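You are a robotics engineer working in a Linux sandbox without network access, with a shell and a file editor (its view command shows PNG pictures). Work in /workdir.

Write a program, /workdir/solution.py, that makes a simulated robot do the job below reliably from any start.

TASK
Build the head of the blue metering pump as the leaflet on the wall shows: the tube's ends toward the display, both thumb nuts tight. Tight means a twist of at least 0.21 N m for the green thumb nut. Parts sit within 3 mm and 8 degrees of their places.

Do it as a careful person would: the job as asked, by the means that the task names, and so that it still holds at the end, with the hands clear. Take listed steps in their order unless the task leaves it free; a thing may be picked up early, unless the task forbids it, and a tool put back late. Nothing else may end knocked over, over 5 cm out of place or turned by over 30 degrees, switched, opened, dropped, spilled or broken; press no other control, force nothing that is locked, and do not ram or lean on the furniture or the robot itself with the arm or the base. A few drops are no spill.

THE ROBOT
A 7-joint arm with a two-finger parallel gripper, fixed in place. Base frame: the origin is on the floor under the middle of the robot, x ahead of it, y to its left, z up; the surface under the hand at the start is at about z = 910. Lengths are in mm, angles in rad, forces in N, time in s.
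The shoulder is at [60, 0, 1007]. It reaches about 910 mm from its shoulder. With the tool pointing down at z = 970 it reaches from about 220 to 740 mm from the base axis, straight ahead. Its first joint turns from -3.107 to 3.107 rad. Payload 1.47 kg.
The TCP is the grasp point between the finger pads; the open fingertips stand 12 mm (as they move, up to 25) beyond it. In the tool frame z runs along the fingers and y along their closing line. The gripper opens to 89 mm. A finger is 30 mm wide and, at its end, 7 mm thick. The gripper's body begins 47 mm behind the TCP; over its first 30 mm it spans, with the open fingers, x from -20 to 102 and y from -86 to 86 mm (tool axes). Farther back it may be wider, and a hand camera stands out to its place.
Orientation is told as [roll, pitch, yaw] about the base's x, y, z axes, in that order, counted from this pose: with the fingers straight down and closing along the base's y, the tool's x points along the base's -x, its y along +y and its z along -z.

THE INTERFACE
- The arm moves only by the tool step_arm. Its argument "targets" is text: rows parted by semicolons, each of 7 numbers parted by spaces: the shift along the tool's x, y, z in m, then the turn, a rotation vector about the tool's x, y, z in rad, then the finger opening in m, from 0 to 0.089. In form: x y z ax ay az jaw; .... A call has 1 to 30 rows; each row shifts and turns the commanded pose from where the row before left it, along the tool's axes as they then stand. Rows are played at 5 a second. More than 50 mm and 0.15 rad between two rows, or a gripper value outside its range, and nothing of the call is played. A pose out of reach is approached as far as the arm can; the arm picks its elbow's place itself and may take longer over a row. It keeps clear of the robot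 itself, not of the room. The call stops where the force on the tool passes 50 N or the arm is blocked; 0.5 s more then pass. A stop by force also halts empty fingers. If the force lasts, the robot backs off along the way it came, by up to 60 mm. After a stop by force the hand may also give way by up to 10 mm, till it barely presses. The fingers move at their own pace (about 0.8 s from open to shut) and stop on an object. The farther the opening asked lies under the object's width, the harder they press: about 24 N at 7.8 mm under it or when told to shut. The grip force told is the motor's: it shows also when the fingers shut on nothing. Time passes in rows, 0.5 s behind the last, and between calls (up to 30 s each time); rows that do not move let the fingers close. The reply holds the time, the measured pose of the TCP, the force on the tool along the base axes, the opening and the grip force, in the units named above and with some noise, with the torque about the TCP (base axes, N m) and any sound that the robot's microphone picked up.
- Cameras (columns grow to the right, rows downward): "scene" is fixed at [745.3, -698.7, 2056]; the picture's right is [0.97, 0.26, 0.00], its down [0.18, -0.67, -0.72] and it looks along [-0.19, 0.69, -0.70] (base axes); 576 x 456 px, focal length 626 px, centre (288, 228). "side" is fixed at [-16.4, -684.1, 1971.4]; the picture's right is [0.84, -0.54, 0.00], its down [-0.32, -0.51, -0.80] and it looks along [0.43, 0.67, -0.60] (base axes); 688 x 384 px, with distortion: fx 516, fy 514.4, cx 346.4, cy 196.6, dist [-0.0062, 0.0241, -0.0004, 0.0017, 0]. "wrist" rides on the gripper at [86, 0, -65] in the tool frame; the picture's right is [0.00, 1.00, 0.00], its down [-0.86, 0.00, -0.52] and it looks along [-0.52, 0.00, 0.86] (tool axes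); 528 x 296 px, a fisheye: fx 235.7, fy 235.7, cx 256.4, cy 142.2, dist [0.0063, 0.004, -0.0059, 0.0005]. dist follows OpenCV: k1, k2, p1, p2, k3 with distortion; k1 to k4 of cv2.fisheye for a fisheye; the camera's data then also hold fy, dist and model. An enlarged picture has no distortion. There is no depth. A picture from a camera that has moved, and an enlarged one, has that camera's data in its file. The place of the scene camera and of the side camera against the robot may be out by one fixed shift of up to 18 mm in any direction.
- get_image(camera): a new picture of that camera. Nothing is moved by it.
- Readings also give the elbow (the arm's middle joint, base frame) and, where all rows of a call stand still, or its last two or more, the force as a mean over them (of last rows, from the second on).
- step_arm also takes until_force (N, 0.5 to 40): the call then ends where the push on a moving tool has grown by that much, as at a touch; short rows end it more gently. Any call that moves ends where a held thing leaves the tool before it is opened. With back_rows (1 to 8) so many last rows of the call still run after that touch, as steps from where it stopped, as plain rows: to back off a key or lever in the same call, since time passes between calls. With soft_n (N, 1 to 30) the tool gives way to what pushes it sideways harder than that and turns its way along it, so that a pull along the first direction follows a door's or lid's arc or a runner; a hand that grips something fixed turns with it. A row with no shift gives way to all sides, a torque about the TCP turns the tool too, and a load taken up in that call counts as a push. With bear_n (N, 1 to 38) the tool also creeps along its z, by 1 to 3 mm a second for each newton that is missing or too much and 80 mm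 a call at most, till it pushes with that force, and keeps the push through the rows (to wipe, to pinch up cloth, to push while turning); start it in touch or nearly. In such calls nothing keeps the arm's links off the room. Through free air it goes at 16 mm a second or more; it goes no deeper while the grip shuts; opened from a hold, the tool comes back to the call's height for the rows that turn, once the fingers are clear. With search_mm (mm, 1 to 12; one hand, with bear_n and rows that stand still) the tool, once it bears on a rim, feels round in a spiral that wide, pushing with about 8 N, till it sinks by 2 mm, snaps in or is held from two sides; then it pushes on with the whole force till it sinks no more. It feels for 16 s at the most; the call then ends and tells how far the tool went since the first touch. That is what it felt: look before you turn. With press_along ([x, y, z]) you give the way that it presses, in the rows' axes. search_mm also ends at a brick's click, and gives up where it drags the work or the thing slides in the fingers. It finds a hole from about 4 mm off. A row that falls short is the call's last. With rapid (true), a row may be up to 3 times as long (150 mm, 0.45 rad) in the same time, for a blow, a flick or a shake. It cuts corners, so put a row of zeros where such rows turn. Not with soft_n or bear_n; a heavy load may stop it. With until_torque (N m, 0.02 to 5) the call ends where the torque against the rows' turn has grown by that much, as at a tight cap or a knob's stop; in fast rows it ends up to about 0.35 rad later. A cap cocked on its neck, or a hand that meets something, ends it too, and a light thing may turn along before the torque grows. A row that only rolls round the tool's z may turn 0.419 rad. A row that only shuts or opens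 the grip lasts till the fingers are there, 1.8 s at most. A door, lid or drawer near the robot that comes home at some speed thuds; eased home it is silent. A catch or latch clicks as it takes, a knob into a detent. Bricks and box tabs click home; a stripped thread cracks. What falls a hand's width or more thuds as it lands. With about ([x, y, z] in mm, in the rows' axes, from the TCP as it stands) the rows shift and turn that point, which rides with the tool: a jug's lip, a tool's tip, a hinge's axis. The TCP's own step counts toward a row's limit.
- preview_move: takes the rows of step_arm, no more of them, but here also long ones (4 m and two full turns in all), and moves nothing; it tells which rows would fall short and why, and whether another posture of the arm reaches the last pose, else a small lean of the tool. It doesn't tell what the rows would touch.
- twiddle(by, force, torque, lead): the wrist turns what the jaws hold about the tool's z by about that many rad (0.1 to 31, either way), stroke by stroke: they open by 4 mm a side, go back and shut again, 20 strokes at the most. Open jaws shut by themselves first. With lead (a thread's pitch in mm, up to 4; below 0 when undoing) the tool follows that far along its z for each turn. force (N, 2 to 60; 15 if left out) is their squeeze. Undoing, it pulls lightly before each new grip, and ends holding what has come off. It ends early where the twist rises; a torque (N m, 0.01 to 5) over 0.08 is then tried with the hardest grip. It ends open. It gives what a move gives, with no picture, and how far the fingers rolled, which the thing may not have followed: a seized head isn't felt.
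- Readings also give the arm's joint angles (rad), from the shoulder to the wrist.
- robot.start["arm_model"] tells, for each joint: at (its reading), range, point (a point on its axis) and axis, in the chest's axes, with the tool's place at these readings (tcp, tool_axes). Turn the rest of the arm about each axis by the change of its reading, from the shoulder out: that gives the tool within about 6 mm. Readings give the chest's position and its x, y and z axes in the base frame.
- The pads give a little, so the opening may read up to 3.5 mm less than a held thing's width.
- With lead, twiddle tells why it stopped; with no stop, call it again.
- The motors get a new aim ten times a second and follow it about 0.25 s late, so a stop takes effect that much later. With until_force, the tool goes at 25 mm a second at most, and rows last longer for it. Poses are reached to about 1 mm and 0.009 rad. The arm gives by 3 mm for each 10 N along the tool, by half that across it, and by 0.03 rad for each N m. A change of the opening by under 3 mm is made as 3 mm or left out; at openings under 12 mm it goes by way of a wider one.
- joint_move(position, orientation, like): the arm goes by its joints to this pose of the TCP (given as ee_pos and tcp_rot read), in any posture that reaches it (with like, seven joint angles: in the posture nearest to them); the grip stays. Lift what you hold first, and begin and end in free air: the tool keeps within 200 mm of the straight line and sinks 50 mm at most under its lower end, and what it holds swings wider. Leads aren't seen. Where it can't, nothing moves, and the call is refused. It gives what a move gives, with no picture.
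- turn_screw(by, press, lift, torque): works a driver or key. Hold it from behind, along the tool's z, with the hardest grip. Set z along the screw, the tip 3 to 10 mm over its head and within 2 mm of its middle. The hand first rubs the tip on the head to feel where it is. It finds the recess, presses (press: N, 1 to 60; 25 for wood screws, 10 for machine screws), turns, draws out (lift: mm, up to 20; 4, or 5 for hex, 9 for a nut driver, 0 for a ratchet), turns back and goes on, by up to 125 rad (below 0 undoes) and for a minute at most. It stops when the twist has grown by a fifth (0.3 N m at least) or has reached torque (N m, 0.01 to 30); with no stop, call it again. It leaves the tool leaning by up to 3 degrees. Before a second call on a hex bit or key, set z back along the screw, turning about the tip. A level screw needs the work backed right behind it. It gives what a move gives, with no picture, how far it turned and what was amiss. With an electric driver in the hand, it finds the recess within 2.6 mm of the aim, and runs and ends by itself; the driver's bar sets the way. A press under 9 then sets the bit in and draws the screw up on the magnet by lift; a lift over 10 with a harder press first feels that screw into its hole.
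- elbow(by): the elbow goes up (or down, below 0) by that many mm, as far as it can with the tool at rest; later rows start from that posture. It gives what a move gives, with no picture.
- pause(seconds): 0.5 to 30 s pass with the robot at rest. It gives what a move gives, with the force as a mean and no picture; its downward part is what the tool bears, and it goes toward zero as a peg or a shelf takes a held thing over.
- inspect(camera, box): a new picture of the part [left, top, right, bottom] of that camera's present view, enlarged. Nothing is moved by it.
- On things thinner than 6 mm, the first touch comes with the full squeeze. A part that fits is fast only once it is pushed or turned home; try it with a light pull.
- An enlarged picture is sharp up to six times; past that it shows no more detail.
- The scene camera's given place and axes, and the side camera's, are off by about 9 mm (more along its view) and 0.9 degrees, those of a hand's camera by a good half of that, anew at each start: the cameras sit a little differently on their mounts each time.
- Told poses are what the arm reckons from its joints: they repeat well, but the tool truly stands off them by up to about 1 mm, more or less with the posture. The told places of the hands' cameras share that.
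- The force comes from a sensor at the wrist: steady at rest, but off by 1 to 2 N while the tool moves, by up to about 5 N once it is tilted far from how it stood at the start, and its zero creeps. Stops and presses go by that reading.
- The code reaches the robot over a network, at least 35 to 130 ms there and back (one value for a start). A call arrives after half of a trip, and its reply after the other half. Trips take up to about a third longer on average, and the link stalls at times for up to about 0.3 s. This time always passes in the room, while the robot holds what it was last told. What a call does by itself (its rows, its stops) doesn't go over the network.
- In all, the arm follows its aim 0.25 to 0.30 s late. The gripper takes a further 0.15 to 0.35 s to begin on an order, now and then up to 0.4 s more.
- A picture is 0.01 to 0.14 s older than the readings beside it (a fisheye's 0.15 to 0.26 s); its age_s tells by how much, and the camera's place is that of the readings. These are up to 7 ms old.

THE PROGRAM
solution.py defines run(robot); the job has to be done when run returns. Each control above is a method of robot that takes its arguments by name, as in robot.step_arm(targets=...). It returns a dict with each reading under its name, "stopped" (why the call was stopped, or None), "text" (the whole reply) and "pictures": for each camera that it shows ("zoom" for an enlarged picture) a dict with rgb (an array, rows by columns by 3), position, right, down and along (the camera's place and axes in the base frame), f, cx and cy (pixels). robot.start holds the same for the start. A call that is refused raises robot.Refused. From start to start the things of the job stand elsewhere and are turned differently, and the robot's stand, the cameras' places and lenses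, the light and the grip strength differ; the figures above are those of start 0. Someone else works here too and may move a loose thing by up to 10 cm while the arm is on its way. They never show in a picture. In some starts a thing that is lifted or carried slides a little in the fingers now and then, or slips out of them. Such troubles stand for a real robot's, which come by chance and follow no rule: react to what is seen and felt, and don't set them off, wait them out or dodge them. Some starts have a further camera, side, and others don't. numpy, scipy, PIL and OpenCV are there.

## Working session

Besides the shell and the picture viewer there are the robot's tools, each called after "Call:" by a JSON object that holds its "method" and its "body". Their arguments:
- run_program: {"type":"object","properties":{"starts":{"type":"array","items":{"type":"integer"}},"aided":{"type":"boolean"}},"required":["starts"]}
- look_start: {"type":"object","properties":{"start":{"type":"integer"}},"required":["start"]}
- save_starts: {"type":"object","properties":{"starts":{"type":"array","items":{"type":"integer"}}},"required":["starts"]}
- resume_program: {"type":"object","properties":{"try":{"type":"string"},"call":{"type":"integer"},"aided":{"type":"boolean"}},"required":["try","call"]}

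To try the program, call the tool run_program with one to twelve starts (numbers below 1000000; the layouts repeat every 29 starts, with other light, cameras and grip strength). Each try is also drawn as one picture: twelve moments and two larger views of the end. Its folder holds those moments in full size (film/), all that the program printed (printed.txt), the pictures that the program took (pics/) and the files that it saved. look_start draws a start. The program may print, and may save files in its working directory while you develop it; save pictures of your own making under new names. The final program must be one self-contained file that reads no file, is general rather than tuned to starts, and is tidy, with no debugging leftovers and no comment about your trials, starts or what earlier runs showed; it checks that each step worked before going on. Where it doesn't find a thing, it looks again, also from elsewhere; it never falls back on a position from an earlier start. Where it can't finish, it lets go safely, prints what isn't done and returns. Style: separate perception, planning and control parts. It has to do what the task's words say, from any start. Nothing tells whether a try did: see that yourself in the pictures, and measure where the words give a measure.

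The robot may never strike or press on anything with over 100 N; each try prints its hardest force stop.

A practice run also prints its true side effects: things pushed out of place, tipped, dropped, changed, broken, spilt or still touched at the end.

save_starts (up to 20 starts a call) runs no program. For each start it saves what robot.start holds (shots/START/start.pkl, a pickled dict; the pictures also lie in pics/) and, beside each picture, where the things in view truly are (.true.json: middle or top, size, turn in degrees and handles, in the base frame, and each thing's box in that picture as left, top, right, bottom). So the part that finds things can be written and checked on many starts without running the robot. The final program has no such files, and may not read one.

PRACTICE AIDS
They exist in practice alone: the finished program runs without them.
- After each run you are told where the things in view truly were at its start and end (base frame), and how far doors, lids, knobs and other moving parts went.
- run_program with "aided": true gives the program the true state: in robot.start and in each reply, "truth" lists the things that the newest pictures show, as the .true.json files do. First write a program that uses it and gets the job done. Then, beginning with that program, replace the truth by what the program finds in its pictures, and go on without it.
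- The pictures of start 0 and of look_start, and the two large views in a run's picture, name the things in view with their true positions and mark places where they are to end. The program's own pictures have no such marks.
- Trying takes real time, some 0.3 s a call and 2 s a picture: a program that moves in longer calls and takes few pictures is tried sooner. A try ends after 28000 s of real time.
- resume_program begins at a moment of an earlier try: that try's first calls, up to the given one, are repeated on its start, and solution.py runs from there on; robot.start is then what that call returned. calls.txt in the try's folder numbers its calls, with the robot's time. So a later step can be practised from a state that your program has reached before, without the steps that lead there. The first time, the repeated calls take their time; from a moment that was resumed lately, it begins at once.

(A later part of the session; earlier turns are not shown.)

View /workdir/dev/m.png

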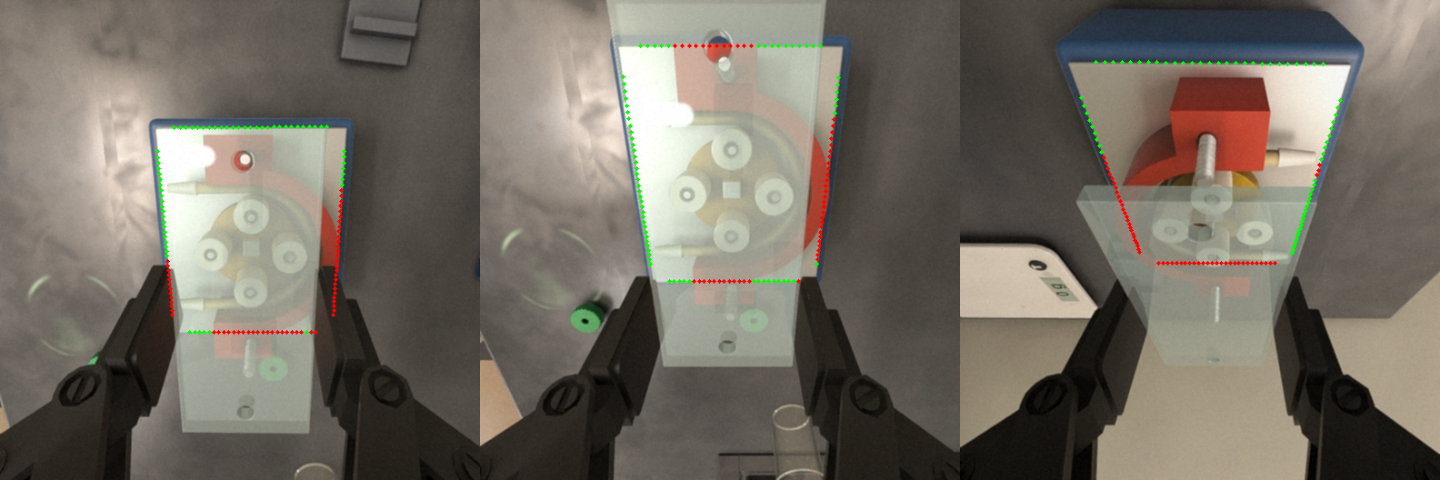

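```bash
cd /workdir; ls; ls src dev; wc -l src/*; cat src/30_parts.py src/42_outline.py
```

```text
dev
pics
runs
shots
solution.py
src
start0
dev:
e1.py
e2.py
e3.py
e4.py
e5.py
e6.py
e7.py
e8.py
e9.py
ed.py
esc.py
geo1.py
geo2.py
geo3.py
geo4.py
geo5.py
jl.py
jt.py
lib.py
log.py
m.png
m0.npy
m1.png
m10.npy
m2.png
m7.npy
mc.py
mod.py
montage.py
one.py
pic.py
rec.py
res.py
s1.py
t1.py
t10.py
t11.py
t12.py
t13.py
t14.py
t15.py
t16.py
t17.py
t18.py
t19.py
t2.py
t20.py
t21.py
t22.py
t23.py
t24.py
t25.py
t26.py
t27.py
t28.py
t29.py
t3.py
t30.py
t31.py
t32.py
t33.py
t34.py
t35.py
t36.py
t37.py
t38.py
t39.py
t4.py
t40.py
t41.py
t42.py
t43.py
t44.py
t45.py
t46.py
t47.py
t48.py
t49.py
t5.py
t6.py
t7.py
t8.py
t9.py
tile.py
tq.py
truth.py
vis.py

src:
00_head.py
10_geometry.py
20_robot_model.py
30_parts.py
40_view.py
42_outline.py
44_pump.py
46_bench.py
50_plan.py
60_arm.py
70_job.py
   22 src/00_head.py
   88 src/10_geometry.py
  112 src/20_robot_model.py
  300 src/30_parts.py
   98 src/40_view.py
  145 src/42_outline.py
   83 src/44_pump.py
  216 src/46_bench.py
  282 src/50_plan.py
  128 src/60_arm.py
  288 src/70_job.py
 1762 total
# ==================================================================================================
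# The pump and its parts
# ==================================================================================================
# A part's frame is at the middle of its underside. The pump's frame is at the middle of its top
# plate, with the display toward -x. An outline is an array of rows (point, tangent, tone): the
# tone, a weighting of red, green and blue, is higher to the left of the tangent, seen from above.

EITHER, LIGHT = (0, 0, 0), (0.33, 0.33, 0.33)
RED, GREEN, BLUE = (1, -0.5, -0.3), (-0.55, 1, -0.45), (0, 0, 1)
YELLOW, STEEL = (1, 0, -1), (1, 0, -0.4)


def arc(x, y, z, radius, count, tone, start=0.0, end=2 * PI):
    angles = start + (end - start) * (np.arange(count) + 0.5) / count
    way = np.sign(end - start)
    return np.array([[x + radius * np.cos(a), y + radius * np.sin(a), z,
                      -way * np.sin(a), way * np.cos(a), 0, *tone] for a in angles])


def hole(x, y, z, radius, count, tone):
    return arc(x, y, z, radius, count, tone, 2 * PI, 0.0)


def lines(corners, z, spacing, tone):
    rows = []
    for a, b in zip(np.array(corners, float), np.array(corners[1:], float)):
        length = np.linalg.norm(b - a)
        for share in np.linspace(0.1, 0.9, max(int(length / spacing), 2)):
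            rows.append([*(a + share * (b - a)), z, *(b - a) / length, 0, *tone])
    return np.array(rows)


def rectangle(x, y):
    return [(-x, -y), (x, -y), (x, y), (-x, y), (-x, -y)]


def placed(outline, pose):
    tangents = outline[:, 3:6] @ pose[:3, :3].T
    return np.hstack([apply(pose, outline[:, :3]), tangents, outline[:, 6:]])


def flat(*pieces):
    """The outline of a part that is known by its top face, the same for every eye."""
    outline = np.vstack(pieces)
    return lambda eye: outline


def turned(drums, bevel, bore, tone, bore_tone):
    """The outline of a bored stack of drums (radius, bottom, top), for an eye in its frame.

    The bevel tells how far inside the sides and the ends their rims show.
    """
    rims = np.array(drums) + (-bevel[0], bevel[1], -bevel[1])

    def outline(eye):
        near, away = np.arctan2(eye[1], eye[0]), np.hypot(eye[0], eye[1])
        pieces = []
        for (radius, bottom, top), (rim, *ends) in zip(drums, rims):
            pieces += [arc(0, 0, z, rim, int(16 + 2.6 * radius), tone) for z in ends]
            if away - radius > 0.15 * abs(eye[2]):
                pieces += [[radius * np.cos(a), radius * np.sin(a), z, 0, 0, 1, *tone]
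                           for a in near + np.arccos(radius / away) * np.array([-1, 1])
                           for z in np.arange(bottom + 2, top - 1, 2.0)]
        rows = np.vstack(pieces)
        for core in rims + (-0.02, 0.02, -0.02):
            rows = rows[~pierces(eye, rows[:, :3], *core)]
        height = drums[-1][2]
        leftward = np.cross(eye - rows[:, :3], rows[:, 3:6])
        inward = [0, 0, height / 2] - rows[:, :3]
        rows[:, 3:6] *= np.sign((leftward * inward).sum(axis=1, keepdims=True))
        if eye[2] - height > 0.3 * away:
            return np.vstack([rows, hole(0, 0, height - 0.25, bore, 20, bore_tone)])
        if -eye[2] > 0.3 * away:
            return np.vstack([rows, arc(0, 0, 0.25, bore, 20, bore_tone)])
        return rows
    return outline


def rested(drums, tilt):
    """The pose of a stack of drums that rests at this tilt with its middle over the origin."""
    lowest = min(z * np.cos(tilt) - radius * abs(np.sin(tilt))
                 for radius, *ends in drums for z in ends)
    return frame((-drums[-1][2] / 2 * np.sin(tilt), 0, -lowest), 0, tilt)


def extrude(tops, floor=0.0):
    """Points that fill the columns from the given points down to the floor."""
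    tops = np.reshape(tops, (-1, 3))
    drops = np.arange(0, tops[:, 2].max(initial=floor) - floor + 8, 8)
    points = np.vstack([tops - (0, 0, drop) for drop in drops])
    return np.maximum(points[points[:, 2] > floor - 6], (-np.inf, -np.inf, floor))


@dataclass
class Grip:
    hand: np.ndarray            # in the part's frame
    penalty: float
    excess: float = 0.0         # by how much the part may be wider between the pads than usual
    seat: np.ndarray = None     # once planned: where the part goes, in the pump's frame,
    landing: np.ndarray = None  # or the hand's pose for setting it down elsewhere on the bench


def grip_on(x, y, yaw, lean, width, tip):
    """The hand with its pads round (x, y) and the lowest corner of its fingertips at height tip."""
    tips = frame((x, y, tip + 15 * abs(np.sin(lean))), yaw, lean)
    return tips @ frame((0, 0, finger_reach(width)))


def rolled(hand, roll, pivot, width, tip):
    """The hand rolled about the part's x through the pivot, with the fingertips at height tip."""
    hand = frame(pivot, roll=roll) @ inverse(frame(pivot)) @ hand
    return backed_off(hand, tip - tip_height(hand, width))


def grips_round(width, tip, leans):
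    """Grips across a round part from every side, with penalties for leaning and for going aside."""
    return [Grip(frame(yaw=yaw) @ grip_on(aside, 0, 0, lean, width, max(tip - 8 * lean, SKIM)),
                 25 * lean + 0.7 * abs(aside))
            for yaw, lean, aside in product(np.arange(24) * PI / 12, leans, (0, -8, 8))]


def cassette_grips():
    """Grips across either end block; one that leans inward keeps back from the arc."""
    return [Grip(grip_on((62.5 + max(-20 * lean, 0)) * side, -5, (facing > 0) * PI,
                         -lean * side * facing, 34, 12 - 10 * abs(lean)),
                 25 * abs(lean) + 8 * (facing != side) + 5 * (lean < 0))
            for side, facing, lean in product((-1, 1), (-1, 1), (-0.3, -0.15, 0, 0.15, 0.3, 0.45))]


def rolled_cassette_grips():
    return [Grip(rolled(grip.hand, roll, (0, -5, 20), 34, 3), grip.penalty + 60 * abs(roll))
            for grip, roll in product(cassette_grips(), (-0.3, -0.15, 0.15, 0.3))]


def cover_grips():
    """Grips across its width. It is so thin that the hand may also roll, to reach farther."""
    grips = []
    for x, yaw, lean in product(range(-48, 49, 12), (0, PI), np.linspace(-0.3, 0.6, 7)):
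        deep, skimming = (grip_on(x, 0, yaw, lean, 56, tip) for tip in (-3 - 15 * abs(lean), SKIM))
        penalty = 25 * abs(lean) + 0.25 * abs(x)
        grips += [Grip(deep, penalty), Grip(skimming, penalty + 9 + 30 * abs(lean))]
        grips += [Grip(rolled(deep, roll, (0, 0, 3), 56, SKIM - REST_HEIGHT), penalty + 10)
                  for roll in (-0.2, 0.2)]
    return grips


def leaning_cover_grips():
    """Grips by the pads' lower corners. A slantwise one cannot carry it, but turns it squarer."""
    grips = []
    for skew, yaw, lean in product((0, -0.5, 0.5, -0.65, 0.65), (0, PI), np.arange(9, 16) / 20):
        width = 56 / np.cos(skew) + 16 * np.tan(abs(skew))
        hand = frame(yaw=yaw + skew) @ grip_on(2 - 15 * np.cos(lean), 0, 0, lean, width, -4)
        grips.append(Grip(hand, 25 * lean + 5 + 30 * abs(skew), width - 56))
    return grips


@dataclass(eq=False)
class Kind:
    name: str
    outline: callable       # gives it for an eye in the part's frame
    size: tuple             # of its footprint, long side first
    shows: callable         # tells from (light, red, green, blue) of the bench map where it may lie
    width: float            # between the pads
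    grips: list
    turns: int              # how many turns about z leave it the same; 0 if it is round
    entry: float            # height over the plate of the shaft, pin or studs that take it
    floor: float            # height over the plate of what lies under the fingers at its seat
    lies: tuple = (np.eye(4),)      # the poses in which it may lie over a spot of the bench
    drums: tuple = ()       # of a small round part, which may topple
    thread: float = 0.0     # how far over its seat it comes to bear on a thread
    extras: tuple = ()      # points of its body beyond the outline
    rough: tuple = ()       # further grips, which reach farther but only do for shifting it
    boxes: tuple = ()       # that hold its body, where one box round it would be too coarse

    def __post_init__(self):
        top = self.outline(np.array([0, 0, 1e3]))[:, :3]
        self.height = np.ceil(top[:, 2].max())
        self.radius = np.linalg.norm(top[:, :2], axis=1).max()
        self.solid = extrude(np.vstack([top, *self.extras]))
        self.boxes = np.array(self.boxes or [(self.solid.min(axis=0) * (1, 1, 0), top.max(axis=0))])


BENCH_HEIGHT = 910.0        # roughly; the pump's plate tells it exactly
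PLATE_HEIGHT = 68.0         # over the bench
REST_HEIGHT = 18.0          # of the block on which the cover is kept
HOUSING = (62.5, 75.0)
HOUSING_BOX = np.array([[(-61, -73.5, -PLATE_HEIGHT), (61, 73.5, -3)]])
STUDS, STUD_HEIGHT, SHAFT_HEIGHT = (-53.0, 53.0), 54.0, 16.0
PINS = [(22 * np.cos(k * PI / 2), 22 * np.sin(k * PI / 2)) for k in range(4)]
PLATE = lines(rectangle(55.7, 68.7), -0.35, 4.0, STEEL)
PUMP_SOLID = np.vstack([extrude(lines(rectangle(*HOUSING), 0, 5, EITHER)[:, :3], -PLATE_HEIGHT),
                        *[extrude(arc(0, y, STUD_HEIGHT, 3, 6, EITHER)[:, :3]) for y in STUDS],
                        extrude(arc(0, 0, SHAFT_HEIGHT, 7, 10, EITHER)[:, :3]),
                        [(x, y, 0) for x, y in product(range(-60, 61, 15), range(-75, 76, 15))]])
BLOCK = [(39.5, 0), (39.5, -22), (64, -22), (64, 12), (47, 12)]
ROLLER_DRUMS, NUT_DRUMS = [(9.55, 0, 18)], [(8, 0, 6), (14.25, 6, 16)]

ROTOR = Kind(
    "rotor", flat(arc(0, 0, 10, 27, 60, YELLOW), lines(rectangle(5.4, 5.4)[::-1], 10, 1.5, YELLOW),
                  *[arc(x, y, 28, 1.85, 10, BLUE) for x, y in PINS]),
    (54, 54), lambda light, red, green, blue: (green > 0.98) & (blue < 0.75) & (red > 1.15),
    width=54, grips=grips_round(54, SKIM, (0, 0.12)), turns=4, entry=SHAFT_HEIGHT, floor=0)
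ROLLER = Kind(
    "roller", turned(ROLLER_DRUMS, (0.3, 0.1), 3.35, EITHER, LIGHT),
    (19, 19), lambda light, red, green, blue: (light > 1.55) & (abs(red - blue) < 0.25),
    width=19, grips=grips_round(19, 8, (0, 0.15, 0.3)), turns=0, entry=28, floor=28,
    lies=[frame(), *[frame(yaw=yaw) @ rested(ROLLER_DRUMS, PI / 2) for yaw in (0, PI / 2)]],
    drums=ROLLER_DRUMS)
CASSETTE = Kind(
    "cassette", flat(arc(0, 0, 30, 48, 24, RED, 0.35, PI - 0.35),
                     arc(0, 0, 30, 39.5, 24, RED, PI, 0),
                     lines(BLOCK, 30, 3.5, RED),
                     lines([(-x, y) for x, y in BLOCK[::-1]], 30, 3.5, RED),
                     *[hole(x, 0, 30, 3.6, 14, RED) for x in STUDS]),
    (128, 70), lambda light, red, green, blue: (red > 1.25) & (green < 0.93),
    width=34, grips=cassette_grips(), turns=1, entry=STUD_HEIGHT, floor=0,
    rough=rolled_cassette_grips(),
    extras=[(x, y, 24) for x, y in product((-36, 36), (-30, -38, -46))],
    boxes=[((-64, -22, 0), (-32, 12, 30)), ((32, -22, 0), (64, 12, 30)),
           ((-47, 12, 0), (47, 30, 30)), ((-37, 30, 0), (37, 48, 30)),
           ((-40, -46, 14), (-32, -22, 24)), ((32, -46, 14), (40, -22, 24))])
COVER = Kind(
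    "cover", flat(lines(rectangle(64, 28), 6, 3.0, EITHER),
                  *[hole(x, 0, 6, 3.6, 10, EITHER) for x in STUDS]),
    (128, 56), lambda light, red, green, blue: (light > 1.3) & (red < 0.985) & (blue < 1.15),
    width=56, grips=cover_grips(), turns=2, entry=STUD_HEIGHT, floor=30,
    rough=leaning_cover_grips(), lies=(frame((0, 0, REST_HEIGHT)), frame()))
NUT = Kind(
    "thumb nut", turned(NUT_DRUMS, (0.2, 0.4), 3.35, GREEN, GREEN),
    (28, 14), lambda light, red, green, blue: (green > 1.17) & (red < 0.9),
    width=28, grips=grips_round(28, 4, (0, 0.15, 0.3, 0.45)), turns=0, entry=STUD_HEIGHT, floor=36,
    lies=[rested(NUT_DRUMS, tilt) for tilt in (0, PI / 4, PI / 2, PI)], drums=NUT_DRUMS, thread=6.5)
KINDS = (ROTOR, ROLLER, CASSETTE, COVER, NUT)


@dataclass(eq=False)
class Part:
    kind: Kind
    pose: np.ndarray
    level: float = 0.0      # for a loose part: the height of the bench or face that it lies on
    askew: bool = False     # whether it has come to rest on other things, at any height and slant

    @property
    def middle(self):
        return apply(self.pose, (0, 0, self.kind.height / 2))

    @property
    def tilt(self):
        return np.arccos(np.clip(self.pose[2, 2], -1, 1))

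    @property
    def toppled(self):
        return self.tilt > 0.1 and not self.askew

    @property
    def turns(self):
        """How many turns about the vertical leave it looking alike as it lies; 0 if all do."""
        if np.sin(self.tilt) < 0.3:
            return self.kind.turns
        return 4 if len(self.kind.drums) == 1 else 1

    @property
    def spot(self):
        """The pose on its level over which it lies."""
        x, y, _ = self.middle if self.kind.drums else self.pose[:3, 3]
        return frame((x, y, self.level), yaw_of(self.pose))

    @property
    def solid(self):
        return apply(self.pose, self.kind.solid)

    def apart_from(self, others):
        """Whether its middle lies clear of the other parts, so that it cannot be one of them."""
        return all(box_distance(apply(inverse(other.pose), [self.middle]), other.kind.boxes)[0] > 4
                   for other in others)

    def moved(self, motion):
        return replace(self, pose=motion @ self.pose)

    def outline(self, eye):
        return placed(self.kind.outline(apply(inverse(self.pose), eye)), self.pose)


# The leaflet's steps, each with its seat: a roller's in the rotor's frame, the rest in the pump's.
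# The cassette's arc goes to the back, which brings the tube's ends toward the display.
STEPS = [Part(ROTOR, frame()),
         *[Part(ROLLER, frame((x, y, 10))) for x, y in PINS],
         Part(CASSETTE, frame(yaw=-PI / 2)),
         Part(COVER, frame((0, 0, 30), PI / 2)),
         *[Part(NUT, frame((0, y, 36))) for y in STUDS]]
THREAD_PITCH = 1.0
MOST_STROKES = 60                   # about twice as many as run a nut down its thread
TIGHT, TIGHTENING = 0.21, 0.3       # N m: the least that counts, and what is aimed for


def missing(kind, parts):
    """Whether the steps take more of this kind than there are among the parts."""
    return sum(part.kind is kind for part in parts) < sum(step.kind is kind for step in STEPS)


def contrast(slopes, tones):
    """Colour slopes weighed by their tones; where either tone will do, their plain size."""
    return np.where(tones.any(axis=-1), (slopes * tones).sum(axis=-1),
                    np.sqrt((slopes ** 2).mean(axis=-1)))


def match(view, outlines, radius):
    """Which of the outlines agrees best with the picture, and under what level shift."""
    points = outlines[0][:, :3]
    extent = np.linalg.norm(points - points.mean(axis=0), axis=1).max()
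    grid = Grid((*points.mean(axis=0)[:2], np.median(points[:, 2])), radius + 2.5 * extent,
                max(extent / 45, 0.45))
    image, seen = view.from_above(grid)
    slopes = np.stack([ndimage.gaussian_filter(image, (1.1, 1.1, 0), order=(*order, 0))
                       for order in ((0, 1), (1, 0))], axis=2) * seen[..., None, None]
    tones = np.unique(np.vstack(outlines)[:, 6:], axis=0)
    fields = np.stack([slopes @ (tone if tone.any() else LIGHT) for tone in tones])
    fields /= np.linalg.norm(fields, axis=-1, keepdims=True) + 1.5
    span = int(radius / grid.pitch)
    windows = np.lib.stride_tricks.sliding_window_view(
        fields.astype(np.float32), (2 * span + 1, 2 * span + 1), axis=(1, 2))
    best = (-np.inf, None, None)
    for index, outline in enumerate(outlines):
        level = view.onto_level(outline[:, :3], grid.middle[2])
        along = view.onto_level(outline[:, :3] + 0.1 * outline[:, 3:6], grid.middle[2]) - level
        left = along[:, [1, 0]] * [-1, 1] / (np.linalg.norm(along, axis=1, keepdims=True) + 1e-9)
        cells = np.clip(grid.cells(level) - span, 0, grid.size - 2 * span - 1)
        tone_of = np.abs(outline[:, None, 6:] - tones).sum(axis=2).argmin(axis=1)
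        agreement = np.einsum("nkij,nk->nij", windows[tone_of, cells[:, 1], cells[:, 0]],
                              left.astype(np.float32))
        either = ~outline[:, 6:].any(axis=1)
        agreement[either] = np.abs(agreement[either])
        score = agreement.mean(axis=0)
        row, column = np.unravel_index(score.argmax(), score.shape)
        if score[row, column] > best[0]:
            shift = frame(grid.pitch * np.array([column - span, row - span, 0]))
            best = (score[row, column], index, shift)
    return best[1:]


class Edges:
    """The picture's edges that lie within a reach (mm) of an outline at a trial pose."""

    def __init__(self, view, outline, pose, reach):
        outline = outline[view.sees(apply(pose, outline[:, :3]))]
        self.view, self.points = view, outline[:, :3]
        self.scale = view.focal / np.linalg.norm(pose[:3, 3] - view.eye)
        expected = view.project(apply(pose, self.points))
        along = view.project(apply(pose, self.points + 0.1 * outline[:, 3:6])) - expected
        along /= np.linalg.norm(along, axis=1, keepdims=True)
        self.normals = along[:, ::-1] * [1, -1]
        count = int(2 * max(reach * self.scale, 2.0)) + 4
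        offsets = np.arange(-count, count + 1) / 2
        pixels = expected[:, None] + offsets[:, None] * self.normals[:, None]
        profiles = sum(view.sample(pixels + side * along[:, None]) for side in (-1, 0, 1)) / 3
        slopes = 2 * ndimage.gaussian_filter1d(profiles, 1.8, axis=1, order=1)[:, 3:-3]
        strength = contrast(slopes, outline[:, None, 6:])
        peak = np.clip(strength.argmax(axis=1), 1, strength.shape[1] - 2)
        a, b, c = (strength[np.arange(len(peak)), peak + k] for k in (-1, 0, 1))
        offset = offsets[peak + 3] + 0.25 * (a - c) / np.minimum(a - 2 * b + c, -1e-6)
        self.found = (b > 1.0) & (b >= a) & (b >= c)
        self.pixels = expected + np.where(self.found, offset, 0)[:, None] * self.normals

    def errors(self, pose, mount=None):
        """How far (mm) the outline at this pose lies off the edges."""
        camera = self.view.pose if mount is None else self.view.told @ mount
        pixels = self.view.pixels(apply(inverse(camera) @ pose, self.points))
        return (((pixels - self.pixels) * self.normals).sum(axis=1) / self.scale)[self.found]

    def agreement(self, pose):
        """The share of the visible outline that has an edge right on it."""
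        return (np.abs(self.errors(pose)) < max(0.35, 1.2 / self.scale)).sum() / len(self.points)


def adjust(errors, change, doubt, spread):
    """Robust least squares: the change that removes the errors, held back by its prior doubt."""
    doubt = np.asarray(doubt, float)
    for _ in range(4):
        now = errors(change)
        slopes = np.column_stack([(errors(change + step) - now) / 1e-3
                                  for step in np.diag(1e-3 * doubt)])
        weighted = slopes.T / (1 + (now / spread) ** 2) ** 2 / (2 * spread) ** 2
        change = change - doubt * np.linalg.solve(weighted @ slopes + np.eye(len(doubt)),
                                                  weighted @ now + change / doubt)
    return change


def fit(views, outline, guess, doubt, reaches=(2.5, 1.2, 0.6)):
    """Refines a pose, doubted by so much along and about its own axes; also gives the agreement."""
    change = np.zeros(6)
    for reach in (*reaches, None):
        pose = guess @ nudge(change)
        edges = [Edges(view, outline, pose, reach or 1.2) for view in views
                 if view.sees(apply(pose, outline[:, :3])).mean() > 0.15]
        if not edges:
            return guess, 0.0
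        if reach is None:
            return pose, np.mean([each.agreement(pose) for each in edges])
        change = adjust(lambda c: np.concatenate([each.errors(guess @ nudge(c)) for each in edges]),
                        change, doubt, reach / 3)


def refine(views, part, doubt, axes=None, reaches=(2.5, 1.2, 0.6)):
    """Fits a part whose pose is doubted in the given axes (else level ones through its middle)."""
    axes = frame(part.middle) if axes is None else axes
    outline = placed(part.outline(views[0].eye), inverse(axes))
    pose, agreement = fit(views, outline, axes, doubt, reaches)
    return part.moved(pose @ inverse(axes)), agreement


def refine_freely(views, part):
    """Fits a part that may rest on other things, at any height and slant."""
    return refine(views, replace(part, askew=True), (6, 6, 12, 0.2, 0.2, 0.06),
                  reaches=(8, 5, 3, 2, 1))


def level_doubt(part, shift, turn):
    """The doubt in the pose of a part that rests on a known level."""
    return shift, shift, 0.4, 1e-3, 1e-3, turn if part.turns else 1e-3


def locate(view, part, radius):
    """Finds a part that may have been turned, and shifted by up to the radius, where it lies."""
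    step = max(1.3 / part.kind.radius, 0.05)
    yaws = np.arange(-PI / part.turns, PI / part.turns, step) if part.turns else [0.0]
    trials = [part.moved(frame(part.middle, yaw) @ frame(-part.middle)) for yaw in yaws]
    index, shift = match(view, [trial.outline(view.eye) for trial in trials], radius)
    return refine([view], trials[index].moved(shift), level_doubt(part, 2, step))


def find_in_hand(view, held):
    """Finds a part (hand frame) where it sits in the fingers; it may have sagged or slid down."""
    part = held.moved(view.hand)
    found, agreement = refine([view], part, (1.5, 1, 0.4, 0.004, 0.01, 0.01), view.hand)
    if agreement < 0.8:
        pads = view.hand @ frame((0, 0, -18))
        trials = [part.moved(raised(pads, -slide) @ frame(lean=tilt) @ inverse(pads))
                  for tilt, slide in product(np.arange(-0.3, 0.31, 0.025), range(0, 13, 2))]
        index, _ = match(view, [trial.outline(view.eye) for trial in trials], 1.5)
        slid, better = refine([view], trials[index], (1e-3, 1, 3, 0.004, 0.05, 0.01), pads)
        if better > agreement + 0.12:
            found, agreement = slid, better
    return found.moved(inverse(view.hand)), agreement
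```

```bash
cd /workdir; cat src/70_job.py
```

```text
# ==================================================================================================
# The job
# ==================================================================================================

class Assembler:
    """Carries out the leaflet's steps, checking each one and looking afresh after a setback."""

    def __init__(self, robot):
        self.arm = Arm(robot)
        self.scene = None
        self.overview = []      # the close views of the pump from the last survey, while they hold
        self.fitted = []        # parts at their seats, in the pump's frame
        self.held = None        # the part in the fingers, in the hand frame
        self.origin = None      # the hand's pose when it took that part
        self.tried = []         # the hand's poses for the grips tried during this step

    def build(self):
        """Goes through the steps until all are done or one of them has failed too often."""
        setbacks = 0
        while len(self.fitted) < len(STEPS) and setbacks < PATIENCE:
            step = STEPS[len(self.fitted)]
            try:
                if setbacks:
                    self.let_go()
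                if setbacks or self.scene is None:
                    self.survey(setbacks)
                self.install(step)
                setbacks, self.tried = 0, []
            except (Setback, ValueError, cv2.error) as setback:     # also pictures that defy a fit
                print(f"{step.kind.name}: {setback}")
                setbacks += 1

    def leave(self):
        """Takes the hand clear of the work and reports how far that has come."""
        try:
            self.let_go()
        except Setback as setback:
            print(f"Could not leave in good order: {setback}")
            self.arm.grip(FULL_OPENING)
        undone = [step.kind.name for step in STEPS[len(self.fitted):]]
        print(f"Not done: {', '.join(undone)}." if undone else "The pump head is built.")

    # ---- moving about ----

    def holding(self):
        return self.arm.width > self.held.kind.width - 3.5

    def go(self, *stations, **options):
        stop = self.arm.move(*stations, **options)
        if self.held and not self.holding():
            raise Setback("it slipped out of the fingers")
        if stop:
            raise Setback("the hand was stopped on its way")

    def travel(self, goal):
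        arm = self.arm
        route, room = plan_route(self.scene, arm.aim, arm.winding, goal, arm.width, self.held)
        if room < -2:
            raise Setback("there is no free way for the hand")
        self.go(*route, step=30.0, **({"until_force": 8} if room < 5 else {}))

    def set_down(self, hand):
        """Lets go of the held part: with the hand in this pose, if one is given, or on touching."""
        if hand is not None:
            self.travel(hover(hand, 25))
            self.arm.move(hand, step=3.0, until_force=4)
        self.arm.grip(self.arm.width + SPREAD)
        self.held = None

    def let_go(self):
        """Puts back what is held and draws the hand up."""
        if self.held and self.holding():
            self.set_down(self.origin)
        self.held = None
        for _ in range(4):
            self.arm.move(*climb(self.arm.aim, BENCH_HEIGHT + 300))
            if self.arm.pose[2, 3] > BENCH_HEIGHT + 250:
                return
        raise Setback("the hand cannot be drawn up")

    # ---- looking round ----

    def pump_spots(self):
        """Where the pump may be: where it just was, then going by one picture after another."""
        height = BENCH_HEIGHT + PLATE_HEIGHT
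        if self.scene:
            yield self.scene.pump[:3, 3]
        yield from spot_pump(self.arm.picture("scene"), height)
        for station in lookout_stations():
            self.go(station)
            for camera in ("wrist", "scene"):
                yield from spot_pump(self.arm.picture(camera), height)

    def search_pump(self):
        for spot in self.pump_spots():
            self.go(within_reach(facing_out(spot + [0, 0, 260] - 130 * outward(spot), 0.6)))
            pump = find_plate(self.arm.close_up(spot, 200), spot, 110, self.fitted)
            if pump is not None:
                return pump
        raise Setback("the pump was not found")

    def survey(self, attempt):
        """Finds the pump, the parts and what is in the way; each attempt looks from elsewhere."""
        arm = self.arm
        arm.jaw = FULL_OPENING
        arm.raise_elbow()
        pump = self.search_pump()
        wide, close = [], []
        for station in survey_stations(pump[:3, 3], attempt):
            self.go(station)
            wide.append(arm.picture())
            close.append(arm.close_up(pump[:3, 3], 110))
        for station in calibration_stations(pump[:3, 3]):
            self.go(station)
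            close.append(arm.close_up(pump[:3, 3], 100))
        arm.mount, pump = calibrate(close, pump, self.fitted)
        for view in wide + close:
            view.mount = arm.mount
        self.scene = map_bench(wide, face_the_display(close, pump), self.fitted)
        self.overview = close

    def look_at(self, part, margin):
        view = self.arm.close_up(part.middle, part.kind.radius + margin)
        return view.behind(pump=self.scene.pump)

    def check_seat(self, seat, height):
        seated = find_seated([self.look_at(seat.moved(self.scene.pump), 20)], self.scene.pump,
                             seat, height)
        if seated is None:
            raise Setback("it is not seen at its seat")
        return seated

    # ---- one part ----

    def install(self, step):
        """Brings a part to its seat, unless the last survey shows that it is there already."""
        kind, overview, self.overview = step.kind, self.overview, []
        seat = step.moved(self.fitted[0].pose) if kind is ROLLER else step
        sights = (find_seated(overview, self.scene.pump, seat, height)
                  for height in np.arange(0, kind.thread + 1, 3))
        seated = next(filter(None, sights), None)
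        if seated is None:
            part = self.choose(seat, overview)
            grip = self.reach_for(part, seat)
            self.grasp(part, grip)
            if grip.seat is None:
                self.set_down(grip.landing)
                raise Setback("it lay badly, so it was first laid anew")
            self.insert(Part(kind, grip.seat))
            seated = self.check_seat(seat, kind.thread)
        if kind.thread:
            self.tighten(seat)
            seated = self.check_seat(seat, 0)
        self.fitted.append(seated)

    def choose(self, seat, overview):
        """The loose part to take next; one that has dropped onto the pump comes first."""
        scene, kind = self.scene, seat.kind
        parts = [part for part in scene.loose if part.kind is kind]
        if overview and missing(kind, self.fitted + parts):
            stray = (find_stray(overview, scene.pump, self.fitted, seat) if kind.drums
                     else find_askew(overview, scene.pump, seat))
            if stray is not None:
                scene.loose.append(stray)
                return stray
        if not parts:
            raise Setback("none was found")
        return min(parts, key=lambda part: (part.toppled, gap(part.pose, scene.pump)))

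    def reach_for(self, part, seat):
        """Brings the open hand over a part and finds it again from there; returns the grip."""
        self.arm.raise_elbow()
        tried = self.tried
        for _ in range(4):
            grip = (plan_righting(self.scene, part, tried) if part.toppled
                    else plan_transfer(self.scene, part, seat.pose, tried))
            hand = part.pose @ grip.hand
            self.tried = [*tried, hand]
            self.arm.grip(part.kind.width + grip.excess + SPREAD)
            self.travel(hover(hand, part.kind.height + 30))
            found, agreement = find_again(self.look_at(part, 38), part)
            if agreement < 0.55:
                raise Setback("it is no longer where it lay")
            part.pose, part.askew = found.pose, found.askew
            if distance(hand, part.pose @ grip.hand) < 6:
                return grip
        raise Setback("it does not lie still")

    def grasp(self, part, grip):
        """Goes down round a part, makes sure that it is between the fingers, and closes them."""
        arm, hand = self.arm, part.pose @ grip.hand
        self.go(hover(hand, part.kind.height + 26))
        arm.move(hand, step=5.0, until_force=6)
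        if arm.pose[2, 3] - hand[2, 3] > 2.5:
            raise Setback("the fingers met something beside it")
        found, agreement = refine([self.look_at(part, 15)], part, level_doubt(part, 1.5, 0.01))
        if agreement < 0.45:
            raise Setback("it is not between the fingers")
        arm.grip(part.kind.width - 10)
        self.origin = arm.pose
        self.held = pinched(found.moved(inverse(arm.pose)), grip)
        self.scene.loose.remove(part)
        if not self.holding() or arm.width > part.kind.width + grip.excess + 3.5:
            arm.grip(part.kind.width + grip.excess + SPREAD)
            self.held = None
            raise Setback("the fingers did not close on it")

    def line_up(self, seat):
        """Looks at the plate and at the held part; gives the hand's pose with that at its seat."""
        arm, scene = self.arm, self.scene
        parts = [self.held.moved(arm.pose), *[part.moved(scene.pump) for part in self.fitted]]
        view = arm.close_up(apply(scene.pump, (0, 0, 10)), 105).behind(parts)
        pump, agreement = fit([view], PLATE, scene.pump, (2, 2, 0.3, 1e-3, 1e-3, 0.01))
        if agreement < 0.55:
            raise Setback("the pump is not where it was")
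        scene.pump = pump
        self.held, agreement = find_in_hand(self.look_at(parts[0], 18), self.held)
        if agreement < 0.45:
            raise Setback("it is not seen in the fingers")
        return pump @ seat.pose @ inverse(self.held.pose)

    def insert(self, seat):
        """Puts the held part onto its shaft, pin or studs, and lets go of it there."""
        arm, kind = self.arm, seat.kind
        entry = kind.entry - seat.pose[2, 3]
        seated = self.scene.pump @ seat.pose @ inverse(self.held.pose)
        left = arm.aim[2, 3] - seated[2, 3]
        if left < entry and distance(arm.aim, raised(seated, left)) < 8:    # it dropped part way on
            arm.move(raised(seated, left), until_force=8)
        else:
            self.travel(raised(seated, entry + HOVER))
            seated = self.line_up(seat)
            for height in (7, 5, 3):
                self.go(raised(seated, entry + height))
        self.lower(seated)
        arm.grip(kind.width + RELEASE)
        self.held = None
        self.go(*climb(arm.aim, seated[2, 3] - seat.pose[2, 3] + STUD_HEIGHT + 18))

    def lower(self, seated):
        """Slides the held part down toward this pose of the hand, as far as the fingers can go."""
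        arm, kind = self.arm, self.held.kind
        short = max(self.scene.pump[2, 3] + kind.floor + 1.2 - tip_height(seated, kind.width), 0)
        end = max(short, kind.thread - 2)
        for _ in range(7):
            left = arm.aim[2, 3] - seated[2, 3]
            heights = [*np.arange(left - 1, max(left - 9, end), -1), *np.arange(left - 9, end, -4)]
            arm.follow([raised(arm.aim, height - left) for height in (*heights, end, end)],
                       until_force=5)
            if not self.holding():
                raise Setback("it slipped out of the fingers")
            if gap(arm.pose, seated) > 5:
                raise Setback("it has slid off beside its seat")
            if arm.pose[2, 3] - seated[2, 3] < max(short, kind.thread) + 2.5:
                return
            arm.feel_for_hole()
        raise Setback("it does not go on")

    def tighten(self, nut):
        """Screws a nut down stroke by stroke, until it has withstood the twist several times."""
        arm, stroke = self.arm, plan_stroke(self.scene.pump @ nut.pose)
        arm.grip(NUT.width + SPREAD)
        self.travel(hover(stroke[0], 35))
        self.go(stroke[0], step=5.0, until_force=6)
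        withstood = 0
        for _ in range(MOST_STROKES):
            arm.grip(NUT.width - 10)
            if abs(arm.width - NUT.width) > 3.5:
                arm.grip(NUT.width + SPREAD)
                raise Setback("the fingers did not close on it")
            drawn = arm.drawn                       # the nut draws the hand toward its true axis
            withstood += arm.twist(stroke[1:], TIGHTENING) > 1.15 * TIGHT
            stroke = [frame(0.4 * (drawn + arm.drawn)) @ pose for pose in stroke]
            arm.grip(NUT.width + RELEASE)
            if withstood == 4:
                self.go(hover(arm.aim, 30))
                return
            reached = np.argmin([distance(arm.aim, pose) for pose in stroke])
            self.go(*stroke[reached::-1])
        raise Setback("it does not come tight")


def run(robot):
    assembler = Assembler(robot)
    try:
        assembler.build()
    finally:
        assembler.leave()
```

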